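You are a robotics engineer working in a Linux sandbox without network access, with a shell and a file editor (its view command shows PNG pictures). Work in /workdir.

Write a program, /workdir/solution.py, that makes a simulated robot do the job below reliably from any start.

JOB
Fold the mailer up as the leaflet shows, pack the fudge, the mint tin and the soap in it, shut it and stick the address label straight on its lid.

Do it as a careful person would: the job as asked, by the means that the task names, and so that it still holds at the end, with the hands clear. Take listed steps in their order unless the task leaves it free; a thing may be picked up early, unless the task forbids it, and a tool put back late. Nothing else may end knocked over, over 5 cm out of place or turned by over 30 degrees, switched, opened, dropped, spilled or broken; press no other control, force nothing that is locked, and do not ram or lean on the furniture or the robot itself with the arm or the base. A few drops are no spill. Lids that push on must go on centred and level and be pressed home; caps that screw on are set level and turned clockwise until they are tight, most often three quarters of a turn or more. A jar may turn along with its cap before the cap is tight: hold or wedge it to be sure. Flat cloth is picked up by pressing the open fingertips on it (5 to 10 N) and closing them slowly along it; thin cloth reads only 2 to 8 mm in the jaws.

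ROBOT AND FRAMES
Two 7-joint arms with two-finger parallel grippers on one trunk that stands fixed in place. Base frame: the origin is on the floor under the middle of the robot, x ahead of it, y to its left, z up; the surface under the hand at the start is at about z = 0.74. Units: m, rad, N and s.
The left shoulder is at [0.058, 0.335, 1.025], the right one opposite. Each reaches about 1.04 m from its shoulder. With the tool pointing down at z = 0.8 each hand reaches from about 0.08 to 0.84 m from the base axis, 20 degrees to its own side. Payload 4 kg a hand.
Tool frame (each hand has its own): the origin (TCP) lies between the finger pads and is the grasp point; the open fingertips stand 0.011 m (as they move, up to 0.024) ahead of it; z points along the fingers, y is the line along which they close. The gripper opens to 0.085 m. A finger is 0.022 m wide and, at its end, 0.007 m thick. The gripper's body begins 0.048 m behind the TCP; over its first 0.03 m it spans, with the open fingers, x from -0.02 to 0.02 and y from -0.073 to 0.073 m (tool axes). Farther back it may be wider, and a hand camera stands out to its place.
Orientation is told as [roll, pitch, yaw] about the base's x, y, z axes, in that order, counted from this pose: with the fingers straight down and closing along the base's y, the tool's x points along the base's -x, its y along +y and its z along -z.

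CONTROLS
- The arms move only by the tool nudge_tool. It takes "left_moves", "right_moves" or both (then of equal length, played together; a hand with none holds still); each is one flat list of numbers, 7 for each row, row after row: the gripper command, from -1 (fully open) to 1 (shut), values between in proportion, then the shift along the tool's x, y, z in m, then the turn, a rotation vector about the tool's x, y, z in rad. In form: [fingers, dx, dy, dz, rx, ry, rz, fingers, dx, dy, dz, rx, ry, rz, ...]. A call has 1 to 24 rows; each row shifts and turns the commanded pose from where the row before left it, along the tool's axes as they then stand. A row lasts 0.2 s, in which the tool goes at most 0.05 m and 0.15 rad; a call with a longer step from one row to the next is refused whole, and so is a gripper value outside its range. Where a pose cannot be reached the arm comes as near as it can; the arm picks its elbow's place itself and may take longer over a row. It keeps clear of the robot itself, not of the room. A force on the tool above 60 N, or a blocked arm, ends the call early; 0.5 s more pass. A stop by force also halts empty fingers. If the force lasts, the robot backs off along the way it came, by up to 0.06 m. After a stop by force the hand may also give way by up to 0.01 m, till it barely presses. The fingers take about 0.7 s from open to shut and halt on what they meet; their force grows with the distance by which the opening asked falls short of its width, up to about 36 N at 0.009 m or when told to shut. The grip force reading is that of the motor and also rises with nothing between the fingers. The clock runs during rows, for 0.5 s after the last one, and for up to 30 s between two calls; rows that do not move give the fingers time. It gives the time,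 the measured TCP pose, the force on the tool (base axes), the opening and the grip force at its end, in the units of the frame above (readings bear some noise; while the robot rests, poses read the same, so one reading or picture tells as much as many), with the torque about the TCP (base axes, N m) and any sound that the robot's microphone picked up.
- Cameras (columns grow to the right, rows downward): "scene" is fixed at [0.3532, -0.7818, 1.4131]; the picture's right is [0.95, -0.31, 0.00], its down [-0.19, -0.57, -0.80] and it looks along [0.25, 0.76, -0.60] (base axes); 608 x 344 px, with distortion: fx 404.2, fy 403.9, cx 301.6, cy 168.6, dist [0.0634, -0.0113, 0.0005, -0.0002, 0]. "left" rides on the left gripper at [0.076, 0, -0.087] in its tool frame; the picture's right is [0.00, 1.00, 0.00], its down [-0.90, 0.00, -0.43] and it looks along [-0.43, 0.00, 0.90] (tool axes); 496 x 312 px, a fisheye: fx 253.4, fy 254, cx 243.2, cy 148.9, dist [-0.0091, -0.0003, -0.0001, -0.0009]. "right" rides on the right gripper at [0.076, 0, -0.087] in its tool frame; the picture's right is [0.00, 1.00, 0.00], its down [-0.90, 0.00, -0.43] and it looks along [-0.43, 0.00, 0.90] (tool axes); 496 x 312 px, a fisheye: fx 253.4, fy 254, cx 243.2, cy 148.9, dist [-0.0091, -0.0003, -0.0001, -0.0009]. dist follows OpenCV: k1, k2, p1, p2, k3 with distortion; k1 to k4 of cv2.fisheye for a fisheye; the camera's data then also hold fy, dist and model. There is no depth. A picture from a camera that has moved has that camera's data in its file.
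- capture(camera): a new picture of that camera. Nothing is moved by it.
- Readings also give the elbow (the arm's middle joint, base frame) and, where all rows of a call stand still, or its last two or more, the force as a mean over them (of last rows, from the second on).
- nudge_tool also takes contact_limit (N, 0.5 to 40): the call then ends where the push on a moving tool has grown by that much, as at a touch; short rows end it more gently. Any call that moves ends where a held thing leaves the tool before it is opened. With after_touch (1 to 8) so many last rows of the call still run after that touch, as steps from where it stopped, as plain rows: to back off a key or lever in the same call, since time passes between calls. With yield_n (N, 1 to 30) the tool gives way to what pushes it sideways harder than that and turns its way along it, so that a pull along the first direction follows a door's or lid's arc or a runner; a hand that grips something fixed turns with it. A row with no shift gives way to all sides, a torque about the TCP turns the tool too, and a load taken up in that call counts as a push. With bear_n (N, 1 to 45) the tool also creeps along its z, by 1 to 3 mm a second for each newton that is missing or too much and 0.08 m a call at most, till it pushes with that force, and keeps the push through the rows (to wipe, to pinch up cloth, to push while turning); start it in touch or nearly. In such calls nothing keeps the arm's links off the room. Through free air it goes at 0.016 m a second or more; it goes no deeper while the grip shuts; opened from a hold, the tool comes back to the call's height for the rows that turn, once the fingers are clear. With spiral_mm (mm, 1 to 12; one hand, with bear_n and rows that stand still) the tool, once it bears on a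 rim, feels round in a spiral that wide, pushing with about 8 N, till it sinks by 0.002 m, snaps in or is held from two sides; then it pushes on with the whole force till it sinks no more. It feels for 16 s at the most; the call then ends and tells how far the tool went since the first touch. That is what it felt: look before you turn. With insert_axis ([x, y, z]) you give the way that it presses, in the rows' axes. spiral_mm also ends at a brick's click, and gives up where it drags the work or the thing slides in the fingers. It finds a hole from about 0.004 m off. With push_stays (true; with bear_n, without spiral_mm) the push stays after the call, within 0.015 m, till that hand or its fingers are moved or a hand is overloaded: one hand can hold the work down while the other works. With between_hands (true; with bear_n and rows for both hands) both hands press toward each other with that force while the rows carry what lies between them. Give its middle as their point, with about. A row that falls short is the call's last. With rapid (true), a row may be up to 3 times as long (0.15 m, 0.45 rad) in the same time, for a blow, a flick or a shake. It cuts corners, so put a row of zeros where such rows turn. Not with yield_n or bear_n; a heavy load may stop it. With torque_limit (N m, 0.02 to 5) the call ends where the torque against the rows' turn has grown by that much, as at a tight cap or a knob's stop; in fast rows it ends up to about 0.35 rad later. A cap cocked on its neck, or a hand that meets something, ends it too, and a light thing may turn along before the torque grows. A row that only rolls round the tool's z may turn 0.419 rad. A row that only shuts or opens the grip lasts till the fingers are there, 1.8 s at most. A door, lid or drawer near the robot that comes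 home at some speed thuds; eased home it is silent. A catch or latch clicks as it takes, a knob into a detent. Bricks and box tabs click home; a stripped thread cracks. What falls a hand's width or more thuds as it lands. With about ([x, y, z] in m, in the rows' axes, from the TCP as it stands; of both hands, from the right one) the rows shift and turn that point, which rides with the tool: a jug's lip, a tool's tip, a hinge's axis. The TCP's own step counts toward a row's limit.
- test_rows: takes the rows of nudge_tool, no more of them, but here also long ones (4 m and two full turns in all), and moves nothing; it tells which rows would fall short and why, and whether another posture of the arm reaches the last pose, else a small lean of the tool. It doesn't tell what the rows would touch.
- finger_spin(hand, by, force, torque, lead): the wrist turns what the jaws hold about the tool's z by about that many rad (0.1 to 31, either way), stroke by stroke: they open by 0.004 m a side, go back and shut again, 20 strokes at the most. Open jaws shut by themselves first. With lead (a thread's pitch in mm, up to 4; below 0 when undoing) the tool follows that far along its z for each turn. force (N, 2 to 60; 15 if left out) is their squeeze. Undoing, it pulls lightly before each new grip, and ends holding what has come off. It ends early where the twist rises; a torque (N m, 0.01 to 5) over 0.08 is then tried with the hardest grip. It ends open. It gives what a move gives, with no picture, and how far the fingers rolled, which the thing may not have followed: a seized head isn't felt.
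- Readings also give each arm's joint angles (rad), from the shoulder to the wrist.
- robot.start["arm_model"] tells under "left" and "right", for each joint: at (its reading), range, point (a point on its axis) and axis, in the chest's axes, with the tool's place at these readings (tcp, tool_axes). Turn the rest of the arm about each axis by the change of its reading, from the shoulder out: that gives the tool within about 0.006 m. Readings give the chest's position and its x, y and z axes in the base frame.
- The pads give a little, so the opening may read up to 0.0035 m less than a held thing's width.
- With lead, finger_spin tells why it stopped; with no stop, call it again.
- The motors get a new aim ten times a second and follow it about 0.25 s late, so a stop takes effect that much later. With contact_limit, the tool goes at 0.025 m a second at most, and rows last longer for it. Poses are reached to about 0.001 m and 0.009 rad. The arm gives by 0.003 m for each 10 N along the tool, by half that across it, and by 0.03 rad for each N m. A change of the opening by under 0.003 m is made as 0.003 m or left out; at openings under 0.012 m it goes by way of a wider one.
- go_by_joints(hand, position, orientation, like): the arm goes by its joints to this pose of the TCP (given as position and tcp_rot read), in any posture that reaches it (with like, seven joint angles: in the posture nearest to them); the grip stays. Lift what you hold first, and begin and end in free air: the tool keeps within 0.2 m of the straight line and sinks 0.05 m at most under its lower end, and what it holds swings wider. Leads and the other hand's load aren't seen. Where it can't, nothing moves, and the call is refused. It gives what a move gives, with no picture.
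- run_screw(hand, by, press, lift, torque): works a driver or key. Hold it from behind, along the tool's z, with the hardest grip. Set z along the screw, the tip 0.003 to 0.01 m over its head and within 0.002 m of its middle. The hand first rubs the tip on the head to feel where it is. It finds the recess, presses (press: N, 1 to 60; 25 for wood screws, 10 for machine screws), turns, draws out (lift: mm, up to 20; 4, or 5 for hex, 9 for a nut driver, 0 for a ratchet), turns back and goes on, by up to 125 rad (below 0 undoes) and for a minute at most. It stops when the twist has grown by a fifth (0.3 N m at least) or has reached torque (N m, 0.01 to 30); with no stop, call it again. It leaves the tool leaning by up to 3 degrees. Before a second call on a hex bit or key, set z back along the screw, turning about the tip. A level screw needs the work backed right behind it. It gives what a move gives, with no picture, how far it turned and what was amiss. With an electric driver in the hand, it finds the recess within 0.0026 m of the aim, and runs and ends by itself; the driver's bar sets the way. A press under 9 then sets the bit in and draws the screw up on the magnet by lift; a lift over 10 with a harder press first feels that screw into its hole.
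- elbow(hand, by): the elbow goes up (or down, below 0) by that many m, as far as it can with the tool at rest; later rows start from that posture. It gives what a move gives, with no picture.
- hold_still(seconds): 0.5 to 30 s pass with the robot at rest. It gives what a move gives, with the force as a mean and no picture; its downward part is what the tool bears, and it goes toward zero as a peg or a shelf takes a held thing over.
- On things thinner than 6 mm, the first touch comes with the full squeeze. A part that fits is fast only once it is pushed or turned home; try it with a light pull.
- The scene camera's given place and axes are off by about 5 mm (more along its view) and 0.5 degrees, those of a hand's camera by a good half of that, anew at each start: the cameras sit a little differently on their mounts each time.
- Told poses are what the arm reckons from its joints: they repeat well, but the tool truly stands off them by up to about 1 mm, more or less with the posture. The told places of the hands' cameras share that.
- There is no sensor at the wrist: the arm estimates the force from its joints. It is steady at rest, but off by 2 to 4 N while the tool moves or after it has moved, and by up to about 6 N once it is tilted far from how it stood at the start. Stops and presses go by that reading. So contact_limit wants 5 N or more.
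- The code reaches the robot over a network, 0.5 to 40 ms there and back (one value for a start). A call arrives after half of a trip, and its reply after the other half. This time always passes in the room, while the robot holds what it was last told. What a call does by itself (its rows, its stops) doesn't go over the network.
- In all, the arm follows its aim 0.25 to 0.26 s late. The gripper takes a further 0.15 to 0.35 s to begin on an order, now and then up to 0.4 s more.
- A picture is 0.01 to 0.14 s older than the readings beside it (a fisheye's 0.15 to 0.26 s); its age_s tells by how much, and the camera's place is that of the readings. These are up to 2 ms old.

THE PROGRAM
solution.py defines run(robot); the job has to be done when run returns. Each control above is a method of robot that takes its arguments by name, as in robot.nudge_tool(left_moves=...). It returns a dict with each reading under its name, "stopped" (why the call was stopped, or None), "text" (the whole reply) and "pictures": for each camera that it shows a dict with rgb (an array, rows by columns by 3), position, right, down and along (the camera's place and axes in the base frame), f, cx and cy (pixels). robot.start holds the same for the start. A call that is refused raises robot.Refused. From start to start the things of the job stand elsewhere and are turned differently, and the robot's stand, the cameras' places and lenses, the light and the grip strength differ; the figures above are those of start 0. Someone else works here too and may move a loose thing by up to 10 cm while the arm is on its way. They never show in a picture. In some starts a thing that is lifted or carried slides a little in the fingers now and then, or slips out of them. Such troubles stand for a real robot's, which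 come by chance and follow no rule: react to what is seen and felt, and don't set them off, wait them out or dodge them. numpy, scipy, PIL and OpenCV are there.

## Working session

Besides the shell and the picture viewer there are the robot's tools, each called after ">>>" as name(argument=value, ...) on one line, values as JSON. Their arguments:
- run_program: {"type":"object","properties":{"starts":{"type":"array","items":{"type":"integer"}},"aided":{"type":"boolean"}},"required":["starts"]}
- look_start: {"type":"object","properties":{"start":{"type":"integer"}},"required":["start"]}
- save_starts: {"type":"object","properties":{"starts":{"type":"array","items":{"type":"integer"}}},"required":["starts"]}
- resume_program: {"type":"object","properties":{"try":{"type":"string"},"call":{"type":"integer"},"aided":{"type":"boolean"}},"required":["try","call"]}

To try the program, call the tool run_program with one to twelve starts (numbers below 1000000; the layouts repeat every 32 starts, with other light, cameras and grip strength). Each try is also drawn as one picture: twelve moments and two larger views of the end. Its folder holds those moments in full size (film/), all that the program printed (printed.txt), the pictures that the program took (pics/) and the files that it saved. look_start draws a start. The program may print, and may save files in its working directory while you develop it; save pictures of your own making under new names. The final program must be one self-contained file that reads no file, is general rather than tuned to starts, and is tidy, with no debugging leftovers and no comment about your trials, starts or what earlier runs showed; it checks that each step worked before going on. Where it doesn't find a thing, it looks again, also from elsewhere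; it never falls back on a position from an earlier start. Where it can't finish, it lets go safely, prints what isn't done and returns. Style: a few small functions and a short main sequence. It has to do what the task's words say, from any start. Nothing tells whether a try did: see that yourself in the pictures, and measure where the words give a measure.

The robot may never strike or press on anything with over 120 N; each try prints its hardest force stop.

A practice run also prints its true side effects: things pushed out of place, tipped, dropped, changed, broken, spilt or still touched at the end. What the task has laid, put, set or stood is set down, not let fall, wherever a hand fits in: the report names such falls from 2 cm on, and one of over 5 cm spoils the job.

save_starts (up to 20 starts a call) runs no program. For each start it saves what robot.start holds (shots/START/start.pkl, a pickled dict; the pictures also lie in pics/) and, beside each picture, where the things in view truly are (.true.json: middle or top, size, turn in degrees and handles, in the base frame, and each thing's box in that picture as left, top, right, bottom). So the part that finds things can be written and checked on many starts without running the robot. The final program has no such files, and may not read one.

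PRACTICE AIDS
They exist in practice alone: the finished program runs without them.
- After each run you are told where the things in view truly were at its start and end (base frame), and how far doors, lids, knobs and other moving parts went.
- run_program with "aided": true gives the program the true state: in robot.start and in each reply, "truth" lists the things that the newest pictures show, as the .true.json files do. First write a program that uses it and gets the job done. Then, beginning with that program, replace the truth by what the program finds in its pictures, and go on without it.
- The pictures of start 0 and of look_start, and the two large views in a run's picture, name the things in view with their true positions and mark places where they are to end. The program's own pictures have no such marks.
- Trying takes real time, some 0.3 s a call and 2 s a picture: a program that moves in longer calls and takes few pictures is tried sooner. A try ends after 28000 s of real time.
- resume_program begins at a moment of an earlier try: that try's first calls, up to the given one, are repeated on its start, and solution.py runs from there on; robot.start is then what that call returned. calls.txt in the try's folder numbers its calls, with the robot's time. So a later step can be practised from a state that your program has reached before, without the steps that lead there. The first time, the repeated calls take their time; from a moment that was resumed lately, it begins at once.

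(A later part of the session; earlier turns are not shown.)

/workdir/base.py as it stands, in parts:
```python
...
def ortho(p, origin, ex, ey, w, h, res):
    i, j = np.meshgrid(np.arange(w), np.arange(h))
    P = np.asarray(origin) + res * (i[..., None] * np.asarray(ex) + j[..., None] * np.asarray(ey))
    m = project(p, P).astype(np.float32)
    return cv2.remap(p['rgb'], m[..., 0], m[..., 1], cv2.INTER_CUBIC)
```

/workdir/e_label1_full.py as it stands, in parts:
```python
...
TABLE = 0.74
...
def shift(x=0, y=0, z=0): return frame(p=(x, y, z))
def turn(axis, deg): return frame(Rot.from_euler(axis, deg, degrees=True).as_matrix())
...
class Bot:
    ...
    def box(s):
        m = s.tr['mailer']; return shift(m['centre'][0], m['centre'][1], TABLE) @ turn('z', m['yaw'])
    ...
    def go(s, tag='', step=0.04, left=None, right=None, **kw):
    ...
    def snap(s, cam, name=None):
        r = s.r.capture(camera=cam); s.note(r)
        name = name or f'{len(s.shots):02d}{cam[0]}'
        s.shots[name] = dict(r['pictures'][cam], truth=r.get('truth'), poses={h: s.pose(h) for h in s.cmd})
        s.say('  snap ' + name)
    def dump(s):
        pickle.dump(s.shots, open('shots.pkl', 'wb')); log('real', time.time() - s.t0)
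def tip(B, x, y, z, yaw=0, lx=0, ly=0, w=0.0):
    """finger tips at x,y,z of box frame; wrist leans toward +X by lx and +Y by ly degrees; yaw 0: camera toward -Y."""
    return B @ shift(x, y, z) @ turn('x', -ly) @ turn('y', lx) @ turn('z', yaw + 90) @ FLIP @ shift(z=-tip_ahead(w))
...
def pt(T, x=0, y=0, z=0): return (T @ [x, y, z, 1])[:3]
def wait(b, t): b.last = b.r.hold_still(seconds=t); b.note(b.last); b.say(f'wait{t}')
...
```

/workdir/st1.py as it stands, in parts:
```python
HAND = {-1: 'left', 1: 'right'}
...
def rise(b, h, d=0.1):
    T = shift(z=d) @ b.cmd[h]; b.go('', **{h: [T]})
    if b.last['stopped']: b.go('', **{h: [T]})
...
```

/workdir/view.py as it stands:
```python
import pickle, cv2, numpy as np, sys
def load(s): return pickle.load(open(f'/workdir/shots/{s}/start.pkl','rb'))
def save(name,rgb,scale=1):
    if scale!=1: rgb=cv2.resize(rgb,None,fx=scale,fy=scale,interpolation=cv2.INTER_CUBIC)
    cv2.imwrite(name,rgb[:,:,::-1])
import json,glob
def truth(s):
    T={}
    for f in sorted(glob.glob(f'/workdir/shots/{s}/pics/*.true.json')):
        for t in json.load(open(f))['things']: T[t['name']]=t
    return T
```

```bash
cd /workdir && cat mock.py clear.py; ls shots/0 shots/0/pics; python3 -c "
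import json
d=json.load(open('shots/0/pics/000_scene.true.json'))
print(json.dumps(d)[:3000])"
```

```text
"""kinematic dry run: python3 mock.py x y yaw  (solution.py) -> reach / hand-hand clearance per call"""
import sys, numpy as np
from scipy.spatial import cKDTree
from scipy.spatial.transform import Rotation as Rot
DOWN = np.diag([-1.0, 1.0, -1.0])
def boxp(x0,x1,y0,y1,z0,z1,d=0.006):
    g=[np.linspace(a,b,max(2,int(abs(b-a)/d)+1)) for a,b in((x0,x1),(y0,y1),(z0,z1))]
    I=np.stack(np.meshgrid(*[np.arange(len(a)) for a in g],indexing='ij'),-1).reshape(-1,3)
    keep=((I==0)|(I==[len(a)-1 for a in g])).any(1)
    return np.stack(np.meshgrid(*g,indexing='ij'),-1).reshape(-1,3)[keep]
_c={}
def cloud(w):
    w=round(w,2)
    if w in _c: return _c[w]
    t=np.sqrt(0.0575**2-(w/2-0.0057)**2)-0.033; P=[];N=[]
    def add(n,p): P.append(p); N.extend([n]*len(p))
    for s in(1,-1):
        add('pad',boxp(-.011,.011,s*w/2,s*(w/2+.0075),t-.04,t))
        a=np.array([w/2+.031,t-.047]); b=np.array([.062+.011*min(1,w/.04),-.064-.02*w/.085])
        for k in np.linspace(0,1,9):
            y,z=a+k*(b-a); add('link',boxp(-.019,.019,s*(y-.025),s*y,z-.002,z+.002))
    th=np.linspace(0,6.28,36)
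    for z in np.arange(-.32,-.047,.008):
        r=.047 if z<-.14 else .04
        add('body',np.c_[(r if z<-.078 else .02)*np.cos(th),r*np.sin(th),th*0+z])
    add('cam',boxp(.058,.096,-.02,.02,-.115,-.078)); add('bracket',boxp(.04,.085,-.025,.025,-.17,-.11))
    add('box',boxp(-.07,-.04,-.02,.02,-.125,-.095))
    _c[w]=np.vstack(P),np.array(N); return _c[w]
SH={'left':np.array([.058,.335,1.025]),'right':np.array([.058,-.335,1.025])}
def reach(h,T):
    W=T[:3,3]-.3095*T[:3,2]; d=np.linalg.norm(W-SH[h]); return min(d-.245,.733-d)
def world(T,w): P,N=cloud(w); return P@T[:3,:3].T+T[:3,3],N
def clearance(TL,wl,TR,wr):
    A,NA=world(TL,wl);B,NB=world(TR,wr); d,i=cKDTree(A).query(B,distance_upper_bound=.05); k=d.argmin()
    return (d[k],NA[i[k]],NB[k]) if np.isfinite(d[k]) else (.05,'','')
class Mock:
    class Refused(Exception): pass
    def __init__(s,x,y,yaw):
        s.T={h:np.eye(4) for h in SH}; s.w={h:.085 for h in SH}; s.t=0; s.n=0; s.yaw={h:0 for h in SH}
        for h,p in(('left',[.5,.25,1.0]),('right',[.45,-.25,1.05])): s.T[h][:3,:3]=DOWN; s.T[h][:3,3]=p
        s.truth=[dict(name='mailer',centre=[x,y,.741],yaw=yaw,tilt=0)]; s.start=s.reply()
    def reply(s):
        r=dict(time_s=s.t,stopped=None,text='time_s',truth=s.truth,pictures={c:{} for c in('left','right','scene')})
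        for h in SH: r.update({h+'_position':s.T[h][:3,3].copy(),h+'_tcp_rot':Rot.from_matrix(s.T[h][:3,:3]@DOWN).as_euler('xyz'),h+'_opening':s.w[h],h+'_ft_force':[0,0,0],h+'_joint angles':[0]*7,h+'_elbow':[2]*3})
        return r
    def capture(s,camera): return s.reply()
    def hold_still(s,seconds): s.t+=seconds; return s.reply()
    def nudge_tool(s,**k):
        M={h:np.reshape(k[h+'_moves'],(-1,7)) for h in SH if h+'_moves' in k}; s.n+=1
        best=(1,);rc={h:1 for h in M};low={h:(1,'') for h in M}
        for i in range(len(next(iter(M.values())))):
            for h in M:
                r=M[h][i];D=np.eye(4);D[:3,3]=r[1:4];D[:3,:3]=Rot.from_rotvec(r[4:]).as_matrix(); s.T[h]=s.T[h]@D; s.w[h]=(1-r[0])*.0425
                s.yaw[h]-=np.degrees(r[6])
                rc[h]=min(rc[h],reach(h,s.T[h])); P,N=world(s.T[h],s.w[h]); m=N!='pad'; j=P[m,2].argmin(); low[h]=min(low[h],(P[m,2][j]-.74,str(N[m][j])))
            best=min(best,clearance(s.T['left'],s.w['left'],s.T['right'],s.w['right'])); s.t+=.2
        s.t+=.5; o=''
        if best[0]<.015: o+=f' HANDS {best[0]*1000:.0f} {best[1]}-{best[2]}'
        for h in M:
            if rc[h]<.02: o+=f' REACH {h} {rc[h]*1000:.0f}'
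            if low[h][0]<.015: o+=f' LOW {h} {low[h][0]*1000:.0f} {low[h][1]}'
            y=s.yaw[h]*(1 if h=='left' else -1)
            if not -45<y<295: o+=f' YAW {h} {s.yaw[h]:.0f}'
        if o:
            f=sys._getframe(); ln=[]
            while f:
                if f.f_code.co_filename=='solution.py' and f.f_code.co_name!='go': ln.append(f'{f.f_code.co_name}:{f.f_lineno}')
                if f.f_code.co_name=='go': ln.append(repr(f.f_locals.get('tag')))
                f=f.f_back
            print(' '.join(ln),o)
        return s.reply()
if __name__=='__main__':
    g={}; exec(compile(open('solution.py').read(),'solution.py','exec'),g); m=Mock(*map(float,sys.argv[1:4])); g['run'](m); print('time',m.t)
"""clearance helpers for pose design"""
import numpy as np
from mock import *
src=open('/workdir/base.py').read()+open('/workdir/dev.py').read().replace("open('log.txt', 'w')","open('/dev/null','w')")+open('/workdir/model.py').read()
exec(src)
_g={}
def cardpts(a):
    P=[];N=[]
    for k,(T,o) in card(a).items():
        if k not in _g:
            o=np.array(o,np.float32); g=np.stack(np.meshgrid(np.arange(0,200,3.),np.arange(-120,120,3.)),-1).reshape(-1,2)
            g=g[[cv2.pointPolygonTest(o,tuple(map(float,p)),False)>=0 for p in g]]
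            e=np.vstack([np.linspace(o[i-1],o[i],int(np.linalg.norm(o[i]-o[i-1])/2)+2) for i in range(len(o))])
            _g[k]=np.vstack([g,e])/1000
        p=_g[k]@T[:3,:2].T+T[:3,3]; P.append(p); N+=[k]*len(p)
    return np.vstack(P),np.array(N)
def gaps(T,w,a,lim=0.012):
    """T tool pose in box frame"""
    C,N=cardpts(a); H,M=world(T,w); d,i=cKDTree(H).query(C,distance_upper_bound=lim); o={}
    for k in set(N[np.isfinite(d)]):
        j=np.where(N==k)[0]; j=j[d[j].argmin()]; o[str(k)]=(round(float(d[j])*1000),str(M[i[j]]))
    return o
I4=np.eye(4)
shots/0:
pics
start.pkl

shots/0/pics:
000_left.json
000_left.png
000_left.true.json
000_right.json
000_right.png
000_right.true.json
000_scene.json
000_scene.png
000_scene.true.json
{"time_s": 0.0, "things": [{"name": "mailer", "centre": [0.63, -0.033, 0.741], "size": [0.196, 0.118, 0.003], "yaw": 138.0, "tilt": 0, "foot_top_z": [0.74, 0.743], "box": [272, 172, 361, 220]}, {"name": "fudge", "centre": [0.671, 0.251, 0.748], "size": [0.11, 0.054, 0.016], "yaw": -102.0, "tilt": 0, "foot_top_z": [0.74, 0.756], "box": [289, 123, 310, 147]}, {"name": "mailer inside", "top": [0.627, -0.036, 0.743], "size": [0.152, 0.091], "yaw": 138.0}, {"name": "mint tin", "centre": [0.567, 0.365, 0.748], "size": [0.08, 0.048, 0.016], "yaw": -136.0, "tilt": 0, "foot_top_z": [0.74, 0.756], "box": [246, 114, 271, 131]}, {"name": "soap", "centre": [0.501, 0.246, 0.748], "size": [0.074, 0.046, 0.016], "yaw": 88.0, "tilt": 0, "foot_top_z": [0.74, 0.756], "box": [237, 136, 255, 155]}, {"name": "address label", "centre": [0.684, -0.423, 0.816], "size": [0.076, 0.1, 0.0], "yaw": -108.0, "tilt": 0, "foot_top_z": [0.815, 0.816], "box": [389, 274, 457, 312]}, {"name": "mailer right inner wall", "centre": [0.476, 0.108, 0.741], "handles": [[0.457, 0.125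, 0.741]], "moves": "turns", "axis": [0.68, 0.74, 0.0], "pivot": [0.501, 0.085, 0.741], "now": 0.0, "shut_open": [90.0, 0.0], "box": [227, 161, 268, 190]}, {"name": "mailer right wall top", "centre": [0.504, 0.083, 0.741], "moves": "turns", "axis": [0.68, 0.74, 0.0], "pivot": [0.506, 0.08, 0.741], "now": 0.0, "shut_open": [90.0, 0.0], "box": [248, 166, 270, 190]}, {"name": "mailer right front ear", "centre": [0.602, 0.117, 0.741], "handles": [[0.585, 0.128, 0.741]], "moves": "turns", "axis": [0.68, 0.74, 0.0], "pivot": [0.623, 0.101, 0.741], "now": -0.0, "shut_open": [90.0, 0.0], "box": [277, 157, 303, 172]}, {"name": "mailer right outer wall", "centre": [0.532, 0.057, 0.741], "moves": "turns", "axis": [0.68, 0.74, 0.0], "pivot": [0.557, 0.034, 0.741], "now": -0.0, "shut_open": [90.0, 0.0], "box": [249, 166, 293, 198]}, {"name": "mailer right lid wing", "centre": [0.421, -0.094, 0.741], "handles": [[0.394, -0.084, 0.741]], "moves": "turns", "axis": [0.68, 0.74, 0.0], "pivot": [0.441, -0.11, 0.741], "now": 0.0, "shut_open": [90.0, 0.0], "box": [223, 216, 263, 247]}, {"name": "mailer lid", "centre": [0.504, -0.17, 0.741], "moves": "turns", "axis": [-0.74, 0.68, 0.0], "pivot": [0.543, -0.127, 0.741], "now": -0.0, "shut_open": [90.0, 0.0], "box": [238, 216, 331, 275]}, {"name": "mailer right back ear", "centre": [0.478, -0.019, 0.741], "handles": [[0.465, -0.002, 0.741]], "moves": "turns", "axis": [0.68, 0.74, 0.0], "pivot": [0.496, -0.038, 0.741], "now": 0.0, "shut_open": [90.0, 0.0], "box": [245, 194, 273, 215]}, {"name": "mailer back wall", "centre": [0.566, -0.102, 0.741], "moves": "turns", "axis": [-0.74, 0.68, 0.0], "pivot": [0.59, -0.076, 0.741], "now": -0.0, "shut_open": [90.0, 0.0], "box": [260, 198, 344, 239]}, {"name": "mailer tuck flap", "centre": [0.445, -0.235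, 0.741], "handles": [[0.429, -0.252, 0.741]], "moves": "turns", "axis": [-0.74, 0.68, 0.0], "pivot": [0.466, -0.212, 0.741], "now": -0.0, "shut
```

View /workdir/start0/pics/000_scene.png

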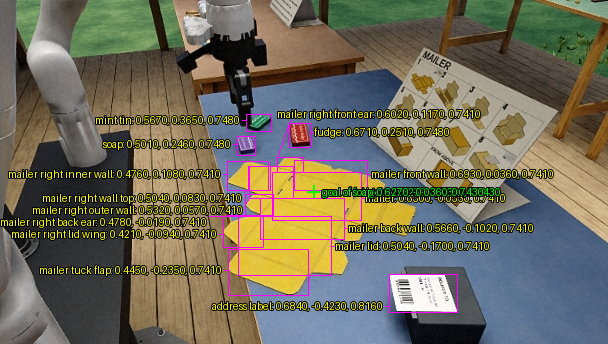

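```bash
cd /workdir && cat > map32.py <<'E'
from view import *
from base import *
ims=[]
for s in range(32):
    S=load(s); T=truth(s)
    res=0.004
    im=ortho(S['pictures']['scene'],[1.15,0.85,0.74],[0,-1,0],[-1,0,0],int(1.65/res),int(0.95/res),res).copy()
    cv2.putText(im,str(s),(3,16),0,0.6,(255,0,0),2)
    for x in (0.3,0.5,0.7,0.9): cv2.line(im,(0,int((1.15-x)/res)),(8,int((1.15-x)/res)),(255,255,255),1)
    cv2.drawMarker(im,(int(0.85/res),int((1.15-.52)/res)),(255,0,255),0,8)
    ims.append(im)
    m=T['mailer']; print(s,m['centre'][:2],m['yaw'],[ (n[:4],T[n]['centre'][:2],T[n]['yaw']) for n in ('fudge','mint tin','soap','address label') if n in T])
for k in range(2):
    I=ims[16*k:16*k+16]
    save(f'v/map{k}.png',np.vstack([np.hstack(I[i:i+4]) for i in range(0,16,4)]))
print([k for k in T if not k.startswith('mailer ')])
E
python3 map32.py
```

```text
0 [0.63, -0.033] 138.0 [('fudg', [0.671, 0.251], -102.0), ('mint', [0.567, 0.365], -136.0), ('soap', [0.501, 0.246], 88.0), ('addr', [0.684, -0.423], -108.0)]
1 [0.562, 0.082] -173.0 [('fudg', [0.675, 0.444], -35.0), ('mint', [0.505, 0.554], -167.0), ('soap', [0.436, 0.397], -156.0), ('addr', [0.431, -0.327], -65.0)]
2 [0.487, -0.051] -85.0 [('fudg', [0.73, 0.322], -153.0), ('mint', [0.586, 0.228], 65.0), ('soap', [0.455, 0.276], -112.0), ('addr', [0.493, -0.422], -105.0)]
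3 [0.498, -0.136] -15.0 [('fudg', [0.607, 0.387], -107.0), ('mint', [0.424, 0.188], 91.0), ('soap', [0.361, 0.407], -178.0), ('addr', [0.475, -0.386], -121.0)]
4 [0.519, -0.041] -99.0 [('fudg', [0.629, 0.341], -99.0), ('mint', [0.685, 0.147], -136.0), ('soap', [0.506, 0.275], -150.0), ('addr', [0.658, -0.347], -64.0)]
5 [0.549, 0.037] -120.0 [('fudg', [0.613, 0.496], -83.0), ('mint', [0.736, 0.302], 1.0), ('soap', [0.588, 0.335], 79.0), ('addr', [0.577, -0.331], -69.0)]
6 [0.63, -0.032] 74.0 [('fudg', [0.741, 0.407], 30.0), ('mint', [0.517, 0.197], 143.0), ('soap', [0.609, 0.333], 50.0), ('addr', [0.577, -0.465], -62.0)]
7 [0.53, 0.086] -106.0 [('fudg', [0.653, 0.423], 162.0), ('mint', [0.721, 0.273], -170.0), ('soap', [0.527, 0.437], 118.0), ('addr', [0.508, -0.313], -109.0)]
8 [0.569, -0.072] -18.0 [('fudg', [0.575, 0.311], 114.0), ('mint', [0.38, 0.319], -84.0), ('soap', [0.71, 0.352], 80.0), ('addr', [0.438, -0.333], -78.0)]
9 [0.584, -0.028] -56.0 [('fudg', [0.764, 0.258], 1.0), ('mint', [0.676, 0.38], -78.0), ('soap', [0.511, 0.293], 128.0), ('addr', [0.636, -0.367], -77.0)]
10 [0.595, 0.086] -111.0 [('fudg', [0.803, 0.274], -144.0), ('mint', [0.568, 0.448], 5.0), ('soap', [0.525, 0.329], 100.0), ('addr', [0.568, -0.334], -107.0)]
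11 [0.583, 0.173] -59.0 [('fudg', [0.822, 0.453], 68.0), ('mint', [0.713, 0.578], -95.0), ('soap', [0.59, 0.565], 177.0), ('addr', [0.621, -0.279], -108.0)]
12 [0.581, 0.041] -11.0 [('fudg', [0.779, 0.334], 154.0), ('mint', [0.601, 0.42], 24.0), ('soap', [0.495, 0.506], 63.0), ('addr', [0.564, -0.39], -112.0)]
13 [0.545, -0.205] -30.0 [('fudg', [0.453, 0.086], 165.0), ('mint', [0.66, 0.157], -96.0), ('soap', [0.479, 0.367], -151.0), ('addr', [0.498, -0.448], -88.0)]
14 [0.626, -0.009] 172.0 [('fudg', [0.652, 0.381], 177.0), ('mint', [0.521, 0.284], 28.0), ('soap', [0.774, 0.214], -169.0), ('addr', [0.645, -0.457], -70.0)]
15 [0.496, 0.001] -93.0 [('fudg', [0.788, 0.176], -34.0), ('mint', [0.607, 0.335], -76.0), ('soap', [0.72, 0.339], -93.0), ('addr', [0.537, -0.445], -80.0)]
16 [0.58, -0.083] -9.0 [('fudg', [0.687, 0.426], -1.0), ('mint', [0.397, 0.107], -81.0), ('soap', [0.629, 0.287], -160.0), ('addr', [0.441, -0.389], -75.0)]
17 [0.527, 0.079] -103.0 [('fudg', [0.626, 0.457], -88.0), ('mint', [0.707, 0.326], 136.0), ('soap', [0.455, 0.33], 109.0), ('addr', [0.519, -0.302], -127.0)]
18 [0.634, 0.065] 140.0 [('fudg', [0.733, 0.349], 84.0), ('mint', [0.508, 0.338], -108.0), ('soap', [0.456, 0.428], 169.0), ('addr', [0.518, -0.36], -90.0)]
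19 [0.55, -0.092] -77.0 [('fudg', [0.611, 0.241], -161.0), ('mint', [0.575, 0.364], 138.0), ('soap', [0.728, 0.177], 177.0), ('addr', [0.718, -0.457], -52.0)]
20 [0.602, 0.019] -127.0 [('fudg', [0.805, 0.319], -144.0), ('mint', [0.631, 0.282], 61.0), ('soap', [0.536, 0.377], 87.0), ('addr', [0.609, -0.344], -88.0)]
21 [0.505, -0.048] -54.0 [('fudg', [0.374, 0.287], 60.0), ('mint', [0.698, 0.299], -178.0), ('soap', [0.53, 0.321], -82.0), ('addr', [0.548, -0.394], -113.0)]
22 [0.519, -0.096] -101.0 [('fudg', [0.762, 0.332], 163.0), ('mint', [0.61, 0.315], 33.0), ('soap', [0.802, 0.154], 66.0), ('addr', [0.694, -0.358], -111.0)]
23 [0.607, -0.022] 56.0 [('fudg', [0.747, 0.353], -156.0), ('mint', [0.533, 0.402], -68.0), ('soap', [0.448, 0.457], -89.0), ('addr', [0.523, -0.341], -119.0)]
24 [0.644, 0.153] 153.0 [('fudg', [0.644, 0.436], 161.0), ('mint', [0.411, 0.462], 83.0), ('soap', [0.47, 0.358], 134.0), ('addr', [0.429, -0.294], -115.0)]
25 [0.53, 0.167] -140.0 [('fudg', [0.514, 0.49], -5.0), ('mint', [0.672, 0.433], -62.0), ('soap', [0.423, 0.365], -6.0), ('addr', [0.577, -0.295], -80.0)]
26 [0.606, -0.095] 7.0 [('fudg', [0.677, 0.324], 30.0), ('mint', [0.521, 0.367], -12.0), ('soap', [0.447, 0.269], -15.0), ('addr', [0.592, -0.445], -63.0)]
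27 [0.471, 0.101] -88.0 [('fudg', [0.661, 0.299], -17.0), ('mint', [0.513, 0.459], -68.0), ('soap', [0.376, 0.459], -82.0), ('addr', [0.487, -0.3], -119.0)]
28 [0.549, -0.076] -91.0 [('fudg', [0.7, 0.194], -53.0), ('mint', [0.514, 0.283], 151.0), ('soap', [0.485, 0.404], 100.0), ('addr', [0.487, -0.401], -122.0)]
29 [0.521, 0.125] -160.0 [('fudg', [0.665, 0.348], -90.0), ('mint', [0.502, 0.395], 24.0), ('soap', [0.618, 0.467], 88.0), ('addr', [0.53, -0.286], -53.0)]
30 [0.546, -0.055] -82.0 [('fudg', [0.715, 0.186], -125.0), ('mint', [0.699, 0.369], -17.0), ('soap', [0.481, 0.318], 30.0), ('addr', [0.62, -0.41], -102.0)]
31 [0.521, 0.024] -84.0 [('fudg', [0.61, 0.47], -145.0), ('mint', [0.766, 0.346], -19.0), ('soap', [0.628, 0.313], -59.0), ('addr', [0.651, -0.248], -116.0)]
['mailer', 'fudge', 'mint tin', 'soap', 'address label']
```

View /workdir/v/map0.png

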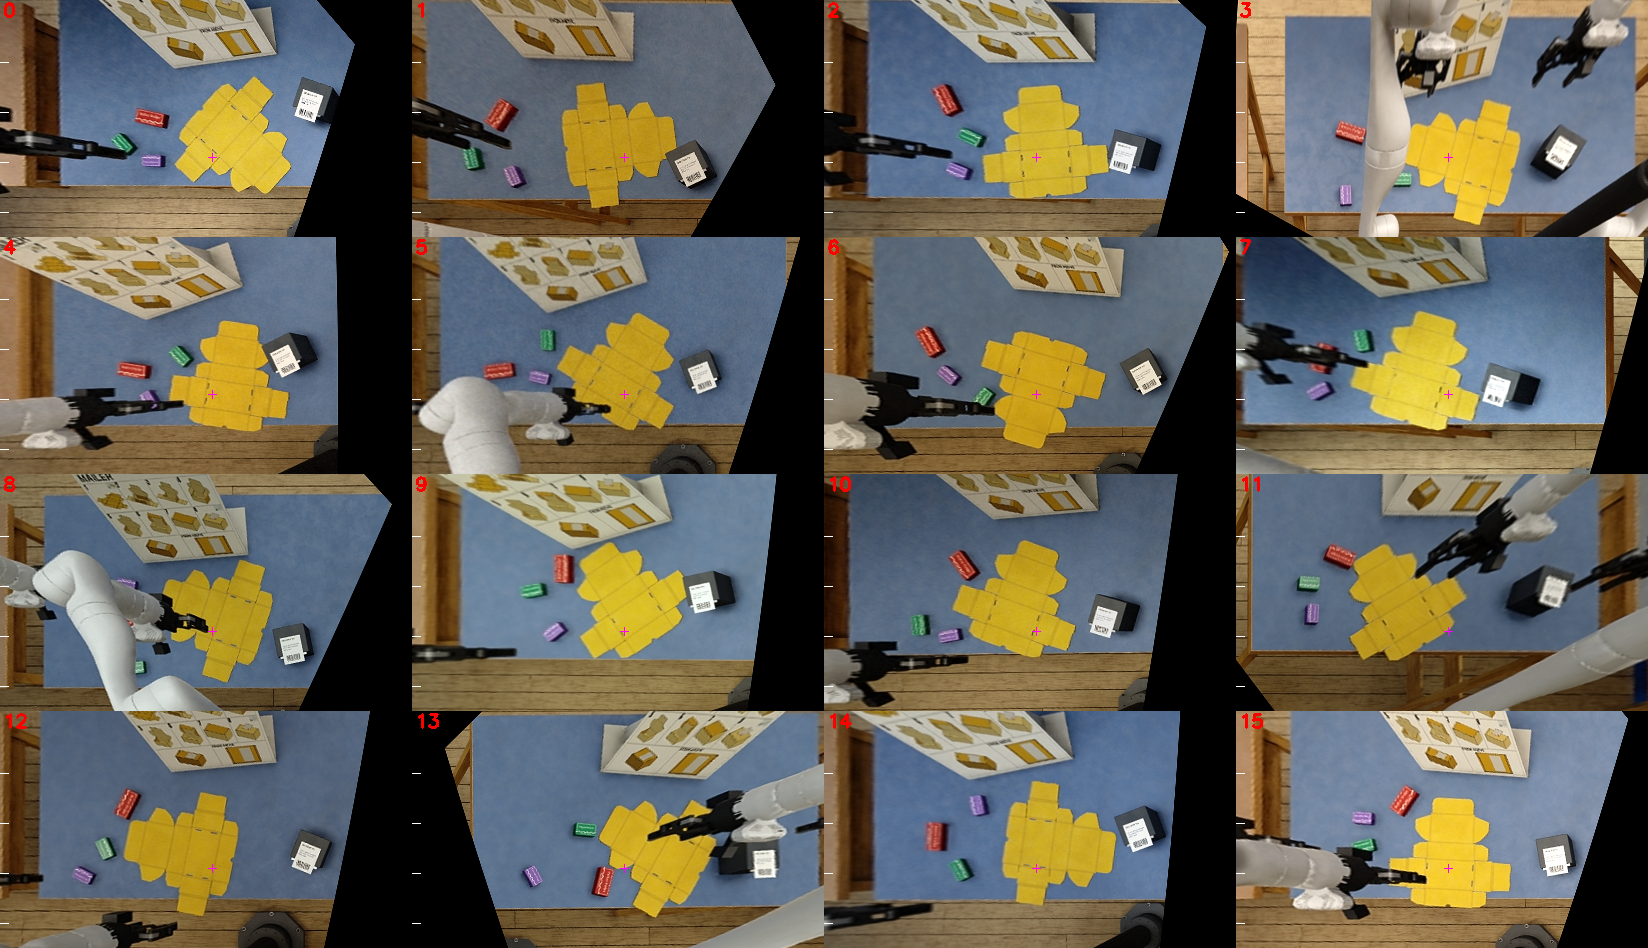

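View /workdir/v/map1.png

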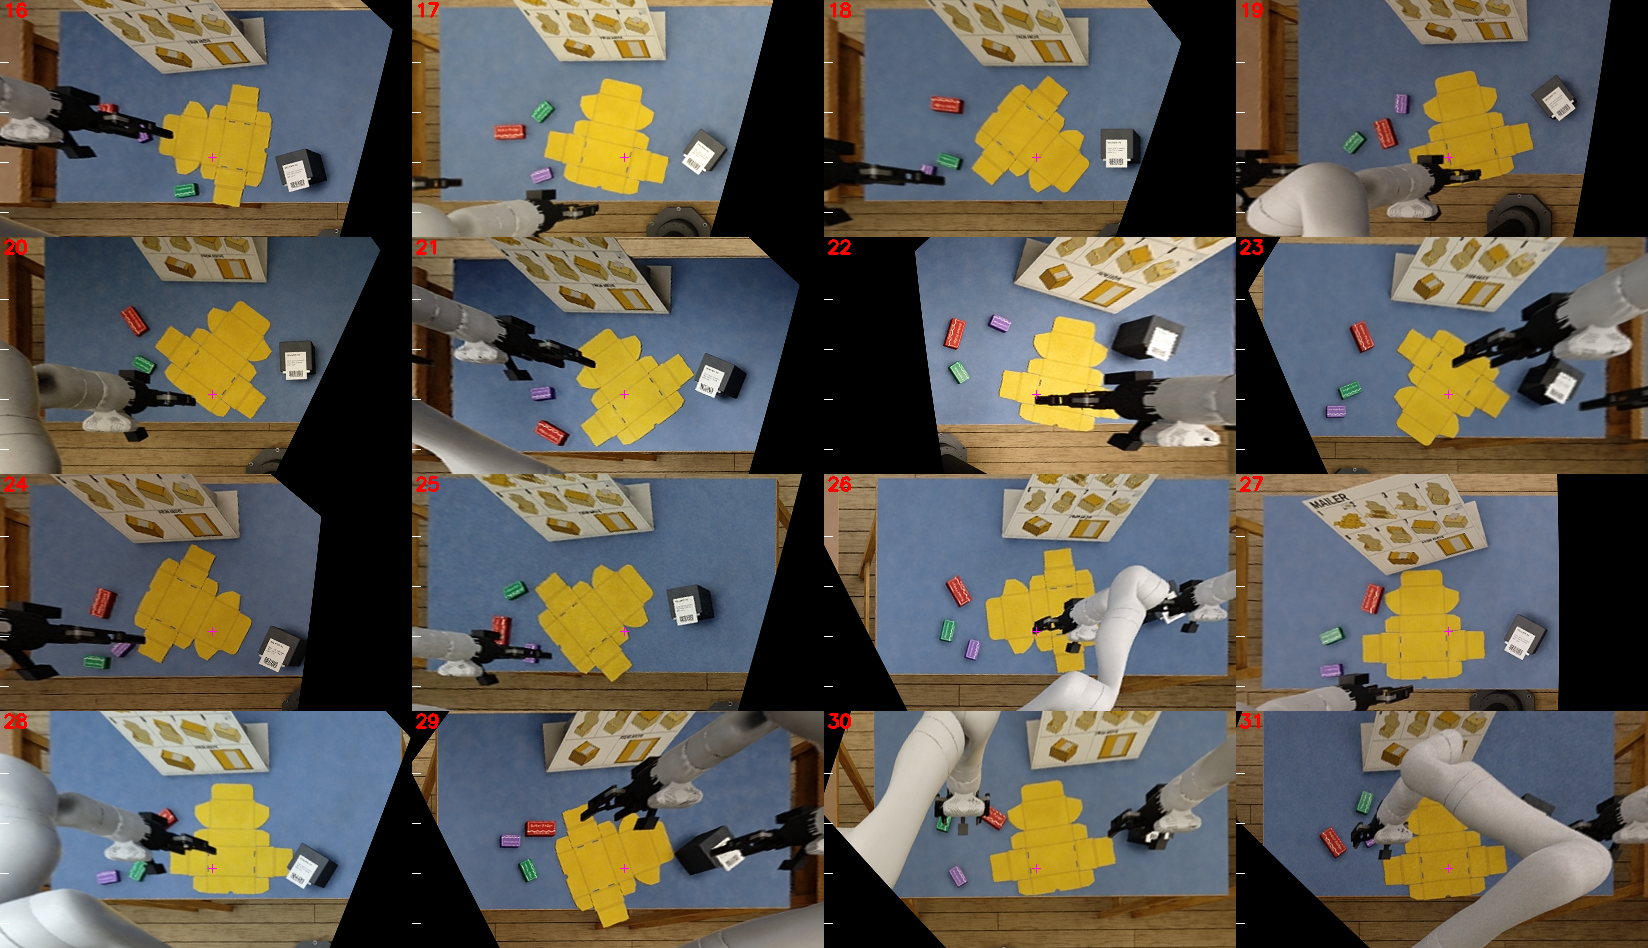

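```bash
cd /workdir && cat > e10.py <<'E'
def run(robot):
    b = Bot(robot)
    W = shift(0.42, 0.03, TABLE) @ turn('z', -90)
    b.go('v1', left=[0.085, tip(W, -0.28, 0, 0.36)], right=[0.085, tip(W, 0.28, 0, 0.36)]); wait(b, 0.5)
    for c in ('left', 'right', 'scene'): b.snap(c)
    C = pt(b.box(), 0, 0.05); W = shift(C[0], C[1], TABLE) @ turn('z', -90)
    for x, y, z, yaw, lx, ly in ((0.2, -0.08, 0.2, 0, 15, 0), (0.2, 0, 0.24, 90, 35, 0), (0.14, 0.0, 0.22, 180, 10, -20)):
        b.go('v', **{HAND[sx]: [tip(W, sx * x, y, z, -sx * yaw, sx * lx, ly)] for sx in (-1, 1)}); wait(b, 0.5)
        for c in ('left', 'right'): b.snap(c)
    b.go('v', **{HAND[sx]: [tip(W, sx * 0.24, -0.05, 0.24, -sx * yaw, sx * 15) for yaw in (90, 0)] for sx in (-1, 1)})
    m = b.tr['mailer']; d = (-90 - m['yaw'] + 180) % 360 - 180
    sx = -1 if d > 0 else 1; h = HAND[sx]
    B = b.box(); p = pt(B, 0, 0.05)
    P = lambda x, y, a, z: tip(shift(x, y, TABLE) @ turn('z', -90), 0, 0, z, a, w=0.085)
    b.go('', **{h: [P(p[0], p[1], 0, 0.1), P(p[0], p[1], 0, 0.012)]})
    b.go('press', step=0.005, **{h: [P(p[0], p[1], 0, -0.003)]}); b.snap(HAND[-sx], 'a')
    n = int(abs(d) / 25) + 1
    for k in range(1, n + 1):
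        b.go(f'rot{d * k / n:.0f}', **{h: [P(p[0], p[1], d * k / n, -0.003)]}); b.snap(HAND[-sx], f'r{k}')
    for k in range(1, 4):
        b.go(f'tr{k}', step=0.015, **{h: [P(p[0] - 0.01 * k, p[1] + 0.03 * k, d, -0.003)]})
    rise(b, h); b.snap(h)
    b.dump()
E
./mk st1.py e10.py && python3 mock.py 0.62 0 74
```

```text
time 31.799999999999947
```

>>> run_program(starts=[6,29,3,21], aided=true)

```text
start 6: the program ran to its end; ended at 35 s after 40 calls; force stops 0; side effects: none; picture: runs/052_start6/film.png
truly, at the start (base frame, m): mailer middle [0.63, -0.032, 0.741], turned 74.0 degrees; fudge middle [0.741, 0.407, 0.748], turned 30.0 degrees; mailer inside top [0.626, -0.031, 0.743], turned 74.0 degrees; mint tin middle [0.517, 0.197, 0.748], turned 143.0 degrees; soap middle [0.609, 0.333, 0.748], turned 50.0 degrees; address label middle [0.577, -0.465, 0.816], turned -62.0 degrees; mailer right lid wing middle [0.483, 0.128, 0.741], turned to 0.0 degrees (shut 90.0, open 0.0); mailer left lid wing middle [0.42, -0.088, 0.741], turned to 0.0 degrees (shut 90.0, open 0.0); mailer left back ear middle [0.507, -0.123, 0.741], turned to 0.0 degrees (shut 90.0, open 0.0); mailer tuck flap middle [0.367, 0.045, 0.741], turned to -0.0 degrees (shut 90.0, open 0.0); mailer lid middle [0.452, 0.02, 0.741], turned to -0.0 degrees (shut 90.0, open 0.0); mailer right back ear middle [0.576, 0.11, 0.741], turned to 0.0 degrees (shut 90.0, open 0.0); mailer left wall top middle [0.582, -0.196, 0.741], turned to 0.0 degrees (shut 90.0, open 0.0); mailer left inner wall middle [0.571, -0.232, 0.741], turned to 0.0 degrees (shut 90.0, open 0.0); mailer left outer wall middle [0.592, -0.16, 0.741], turned to -0.0 degrees (shut 90.0, open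 0.0); mailer back wall middle [0.54, -0.006, 0.741], turned to -0.0 degrees (shut 90.0, open 0.0)
truly, at the end (base frame, m): mailer middle [0.596, 0.021, 0.741], turned 71.0 degrees; fudge middle [0.741, 0.407, 0.748], turned 30.0 degrees; mailer inside top [0.592, 0.022, 0.743], turned 71.0 degrees; mint tin middle [0.506, 0.221, 0.748], turned 132.0 degrees; soap middle [0.609, 0.333, 0.748], turned 50.0 degrees; address label middle [0.577, -0.465, 0.816], turned -62.0 degrees; mailer back wall middle [0.507, 0.052, 0.742], turned to 0.0 degrees (shut 90.0, open 0.0); mailer right back ear middle [0.549, 0.166, 0.742], turned to 0.2 degrees (shut 90.0, open 0.0); mailer right outer wall middle [0.64, 0.147, 0.742], turned to 0.0 degrees (shut 90.0, open 0.0); mailer lid middle [0.421, 0.083, 0.741], turned to -0.0 degrees (shut 90.0, open 0.0); mailer right wall top middle [0.652, 0.182, 0.742], turned to 0.0 degrees (shut 90.0, open 0.0); mailer right lid wing middle [0.458, 0.189, 0.742], turned to 0.1 degrees (shut 90.0, open 0.0); mailer front wall middle [0.683, -0.01, 0.742], turned to 0.0 degrees (shut 90.0, open 0.0); mailer left back ear middle [0.468, -0.063, 0.742], turned to 0.0 degrees (shut 90.0, open 0.0); mailer right front ear middle [0.723, 0.105, 0.742], turned to 0.0 degrees (shut 90.0, open 0.0); mailer left outer wall middle [0.551, -0.104, 0.742], turned to 0.0 degrees (shut 90.0, open 0.0)
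truly, parts that move: mailer right lid wing turns from 90 (shut) to 0 (open) degrees: 0 at the start, 0 to 0.1 on the way, 0.1 at the end; mailer left lid wing turns from 90 (shut) to 0 (open) degrees: 0 at the start, 0 to 0 on the way, 0 at the end; mailer left back ear turns from 90 (shut) to 0 (open) degrees: 0 at the start, 0 to 0 on the way, 0 at the end; mailer tuck flap turns from 90 (shut) to 0 (open) degrees: -0 at the start, -0 to -0 on the way, -0 at the end; mailer lid turns from 90 (shut) to 0 (open) degrees: -0 at the start, -0 to -0 on the way, -0 at the end; mailer right back ear turns from 90 (shut) to 0 (open) degrees: 0 at the start, 0 to 0.2 on the way, 0.2 at the end; mailer left wall top turns from 90 (shut) to 0 (open) degrees: 0 at the start, 0 to 0 on the way, 0 at the end; mailer left inner wall turns from 90 (shut) to 0 (open) degrees: 0 at the start, 0 to 0 on the way, 0 at the end

start 29: the program ran to its end; ended at 24 s after 32 calls; force stops 0; side effects: none; picture: runs/052_start29/film.png
truly, at the start (base frame, m): mailer middle [0.521, 0.125, 0.741], turned -160.0 degrees; fudge middle [0.665, 0.348, 0.748], turned -90.0 degrees; mailer inside top [0.523, 0.121, 0.743], turned -160.0 degrees; mint tin middle [0.502, 0.395, 0.748], turned 24.0 degrees; soap middle [0.618, 0.467, 0.748], turned 88.0 degrees; address label middle [0.53, -0.286, 0.816], turned -53.0 degrees; mailer right back ear middle [0.438, -0.003, 0.741], turned to 0.0 degrees (shut 90.0, open 0.0); mailer right lid wing middle [0.478, -0.088, 0.741], turned to 0.0 degrees (shut 90.0, open 0.0); mailer back wall middle [0.553, 0.037, 0.741], turned to -0.0 degrees (shut 90.0, open 0.0); mailer lid middle [0.584, -0.049, 0.741], turned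 to -0.0 degrees (shut 90.0, open 0.0); mailer right outer wall middle [0.396, 0.08, 0.741], turned to -0.0 degrees (shut 90.0, open 0.0); mailer right wall top middle [0.36, 0.067, 0.741], turned to -0.0 degrees (shut 90.0, open 0.0); mailer right inner wall middle [0.325, 0.054, 0.741], turned to -0.0 degrees (shut 90.0, open 0.0); mailer tuck flap middle [0.614, -0.132, 0.741], turned to -0.0 degrees (shut 90.0, open 0.0); label feeder middle [0.557, -0.267, 0.777], turned -53.0 degrees; mailer right front ear middle [0.376, 0.17, 0.741], turned to -0.0 degrees (shut 90.0, open 0.0)
truly, at the end (base frame, m): mailer middle [0.516, 0.124, 0.741], turned -159.0 degrees; fudge middle [0.665, 0.348, 0.748], turned -90.0 degrees; mailer inside top [0.518, 0.12, 0.743], turned -159.0 degrees; mint tin middle [0.502, 0.395, 0.748], turned 24.0 degrees; soap middle [0.618, 0.467, 0.748], turned 88.0 degrees; address label middle [0.53, -0.286, 0.816], turned -53.0 degrees; mailer back wall middle [0.549, 0.036, 0.741], turned to -0.0 degrees (shut 90.0, open 0.0); mailer right back ear middle [0.435, -0.005, 0.742], turned to 0.0 degrees (shut 90.0, open 0.0); mailer left back ear middle [0.662, 0.081, 0.742], turned to 0.0 degrees (shut 90.0, open 0.0); mailer lid middle [0.582, -0.049, 0.742], turned to 0.0 degrees (shut 90.0, open 0.0); mailer right outer wall middle [0.392, 0.077, 0.742], turned to 0.0 degrees (shut 90.0, open 0.0); mailer front wall middle [0.484, 0.211, 0.742], turned to 0.0 degrees (shut 90.0, open 0.0); mailer left outer wall middle [0.641, 0.171, 0.742], turned to 0.0 degrees (shut 90.0, open 0.0); mailer right lid wing middle [0.476, -0.089, 0.742], turned to 0.0 degrees (shut 90.0, open 0.0); mailer right wall top middle [0.357, 0.064, 0.742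], turned to -0.0 degrees (shut 90.0, open 0.0); mailer left lid wing middle [0.687, -0.01, 0.742], turned to 0.0 degrees (shut 90.0, open 0.0)
truly, parts that move: mailer right back ear turns from 90 (shut) to 0 (open) degrees: 0 at the start, 0 to 0 on the way, 0 at the end; mailer right lid wing turns from 90 (shut) to 0 (open) degrees: 0 at the start, 0 to 0 on the way, 0 at the end; mailer back wall turns from 90 (shut) to 0 (open) degrees: -0 at the start, -0 to -0 on the way, -0 at the end; mailer lid turns from 90 (shut) to 0 (open) degrees: -0 at the start, -0 to -0 on the way, 0 at the end; mailer right outer wall turns from 90 (shut) to 0 (open) degrees: -0 at the start, -0 to -0 on the way, 0 at the end; mailer right wall top turns from 90 (shut) to 0 (open) degrees: -0 at the start, -0 to -0 on the way, -0 at the end; mailer right inner wall turns from 90 (shut) to 0 (open) degrees: -0 at the start, -0 to -0 on the way, -0 at the end; mailer tuck flap turns from 90 (shut) to 0 (open) degrees: -0 at the start, -0 to -0 on the way, -0 at the end

start 3: the program ran to its end; ended at 32 s after 34 calls; force stops 0; side effects: none; picture: runs/052_start3/film.png
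truly, at the start (base frame, m): mailer middle [0.498, -0.136, 0.741], turned -15.0 degrees; fudge middle [0.607, 0.387, 0.748], turned -107.0 degrees; mailer inside top [0.499, -0.132, 0.743], turned -15.0 degrees; mint tin middle [0.424, 0.188, 0.748], turned 91.0 degrees; soap middle [0.361, 0.407, 0.748], turned -178.0 degrees; address label middle [0.475, -0.386, 0.816], turned -121.0 degrees; mailer front wall middle [0.475, -0.226, 0.741], turned to 0.0 degrees (shut 90.0, open 0.0); mailer tuck flap middle [0.567, 0.129, 0.741], turned to -0.0 degrees (shut 90.0, open 0.0); mailer right front ear middle [0.592, -0.256, 0.741], turned to -0.0 degrees (shut 90.0, open 0.0); mailer right outer wall middle [0.627, -0.17, 0.741], turned to -0.0 degrees (shut 90.0, open 0.0); mailer back wall middle [0.522, -0.046, 0.741], turned to -0.0 degrees (shut 90.0, open 0.0); mailer left lid wing middle [0.436, 0.072, 0.741], turned to 0.0 degrees (shut 90.0, open 0.0); mailer right wall top middle [0.664, -0.179, 0.741], turned to 0.0 degrees (shut 90.0, open 0.0); mailer left front ear middle [0.358, -0.195, 0.741], turned to -0.0 degrees (shut 90.0, open 0.0); mailer right back ear middle [0.639, -0.078, 0.741], turned to 0.0 degrees (shut 90.0, open 0.0); mailer left outer wall middle [0.37, -0.103, 0.741], turned to -0.0 degrees (shut 90.0, open 0.0)
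truly, at the end (base frame, m): mailer middle [0.475, -0.063, 0.742], turned -14.0 degrees; fudge middle [0.607, 0.387, 0.748], turned -107.0 degrees; mailer inside top [0.476, -0.059, 0.743], turned -14.0 degrees; mint tin middle [0.416, 0.225, 0.748], turned 95.0 degrees; soap middle [0.361, 0.407, 0.748], turned -178.0 degrees; address label middle [0.475, -0.386, 0.816], turned -121.0 degrees; mailer back wall middle [0.499, 0.028, 0.742], turned to -0.0 degrees (shut 90.0, open 0.0); mailer left back ear middle [0.381, 0.057, 0.742], turned to 0.0 degrees (shut 90.0, open 0.0); mailer lid middle [0.521, 0.117, 0.742], turned to -0.0 degrees (shut 90.0, open 0.0); mailer right back ear middle [0.616, -0.003, 0.742], turned to 0.1 degrees (shut 90.0, open 0.0); mailer left outer wall middle [0.347, -0.03, 0.742], turned to 0.0 degrees (shut 90.0, open 0.0); mailer right outer wall middle [0.604, -0.095, 0.742], turned to -0.0 degrees (shut 90.0, open 0.0); mailer front wall middle [0.452, -0.153, 0.742], turned to 0.0 degrees (shut 90.0, open 0.0); mailer left lid wing middle [0.412, 0.145, 0.742], turned to 0.0 degrees (shut 90.0, open 0.0); mailer left wall top middle [0.31, -0.02, 0.742], turned to -0.0 degrees (shut 90.0, open 0.0); mailer right lid wing middle [0.631, 0.089, 0.742], turned to 0.0 degrees (shut 90.0, open 0.0)
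truly, parts that move: mailer front wall turns from 90 (shut) to 0 (open) degrees: 0 at the start, 0 to 0 on the way, 0 at the end; mailer tuck flap turns from 90 (shut) to 0 (open) degrees: -0 at the start, -0 to -0 on the way, -0 at the end; mailer right front ear turns from 90 (shut) to 0 (open) degrees: -0 at the start, -0 to -0 on the way, 0 at the end; mailer right outer wall turns from 90 (shut) to 0 (open) degrees: -0 at the start, -0 to -0 on the way, -0 at the end; mailer back wall turns from 90 (shut) to 0 (open) degrees: -0 at the start, -0 to -0 on the way, -0 at the end; mailer left lid wing turns from 90 (shut) to 0 (open) degrees: 0 at the start, 0 to 0 on the way, 0 at the end; mailer right wall top turns from 90 (shut) to 0 (open) degrees: 0 at the start, 0 to 0 on the way, -0 at the end; mailer left front ear turns from 90 (shut) to 0 (open) degrees: -0 at the start, -0 to -0 on the way, -0 at the end

start 21: the program ran to its end; ended at 25 s after 30 calls; force stops 0; side effects: none; picture: runs/052_start21/film.png
truly, at the start (base frame, m): mailer middle [0.505, -0.048, 0.741], turned -54.0 degrees; fudge middle [0.374, 0.287, 0.748], turned 60.0 degrees; mailer inside top [0.509, -0.045, 0.743], turned -54.0 degrees; mint tin middle [0.698, 0.299, 0.748], turned -178.0 degrees; soap middle [0.53, 0.321, 0.748], turned -82.0 degrees; address label middle [0.548, -0.394, 0.816], turned -113.0 degrees; mailer right outer wall middle [0.584, -0.155, 0.741], turned to -0.0 degrees (shut 90.0, open 0.0); mailer right front ear middle [0.503, -0.2, 0.741], turned to -0.0 degrees (shut 90.0, open 0.0); mailer right wall top middle [0.606, -0.185, 0.741], turned to 0.0 degrees (shut 90.0, open 0.0); mailer front wall middle [0.43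, -0.103, 0.741], turned to 0.0 degrees (shut 90.0, open 0.0); mailer right inner wall middle [0.629, -0.215, 0.741], turned to 0.0 degrees (shut 90.0, open 0.0); mailer right back ear middle [0.651, -0.091, 0.741], turned to 0.0 degrees (shut 90.0, open 0.0); mailer back wall middle [0.581, 0.008, 0.741], turned to -0.0 degrees (shut 90.0, open 0.0); mailer left lid wing middle [0.588, 0.153, 0.741], turned to 0.0 degrees (shut 90.0, open 0.0); mailer left front ear middle [0.359, -0.004, 0.741], turned to -0.0 degrees (shut 90.0, open 0.0); mailer left outer wall middle [0.427, 0.06, 0.741], turned to -0.0 degrees (shut 90.0, open 0.0)
truly, at the end (base frame, m): mailer middle [0.475, 0.025, 0.742], turned -55.0 degrees; fudge middle [0.369, 0.299, 0.748], turned 51.0 degrees; mailer inside top [0.478, 0.027, 0.743], turned -55.0 degrees; mint tin middle [0.698, 0.299, 0.748], turned -178.0 degrees; soap middle [0.53, 0.321, 0.748], turned -82.0 degrees; address label middle [0.548, -0.394, 0.816], turned -113.0 degrees; mailer back wall middle [0.551, 0.079, 0.742], turned to -0.0 degrees (shut 90.0, open 0.0); mailer left back ear middle [0.48, 0.177, 0.742], turned to 0.0 degrees (shut 90.0, open 0.0); mailer lid middle [0.626, 0.132, 0.742], turned to 0.0 degrees (shut 90.0, open 0.0); mailer left outer wall middle [0.398, 0.133, 0.742], turned to 0.0 degrees (shut 90.0, open 0.0); mailer right back ear middle [0.62, -0.021, 0.742], turned to 0.0 degrees (shut 90.0, open 0.0); mailer front wall middle [0.399, -0.029, 0.742], turned to 0.0 degrees (shut 90.0, open 0.0); mailer right outer wall middle [0.552, -0.084, 0.742], turned to -0.0 degrees (shut 90.0, open 0.0); mailer left lid wing middle [0.561, 0.224, 0.742], turned to 0.0 degrees (shut 90.0, open 0.0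); mailer left wall top middle [0.376, 0.164, 0.742], turned to 0.0 degrees (shut 90.0, open 0.0); mailer right lid wing middle [0.691, 0.04, 0.742], turned to 0.0 degrees (shut 90.0, open 0.0)
truly, parts that move: mailer right outer wall turns from 90 (shut) to 0 (open) degrees: -0 at the start, -0 to -0 on the way, -0 at the end; mailer right front ear turns from 90 (shut) to 0 (open) degrees: -0 at the start, -0 to -0 on the way, -0 at the end; mailer right wall top turns from 90 (shut) to 0 (open) degrees: 0 at the start, 0 to 0 on the way, 0 at the end; mailer front wall turns from 90 (shut) to 0 (open) degrees: 0 at the start, 0 to 0 on the way, 0 at the end; mailer right inner wall turns from 90 (shut) to 0 (open) degrees: 0 at the start, 0 to 0 on the way, 0 at the end; mailer right back ear turns from 90 (shut) to 0 (open) degrees: 0 at the start, 0 to 0 on the way, 0 at the end; mailer back wall turns from 90 (shut) to 0 (open) degrees: -0 at the start, -0 to -0 on the way, -0 at the end; mailer left lid wing turns from 90 (shut) to 0 (open) degrees: 0 at the start, 0 to 0 on the way, 0 at the end
```

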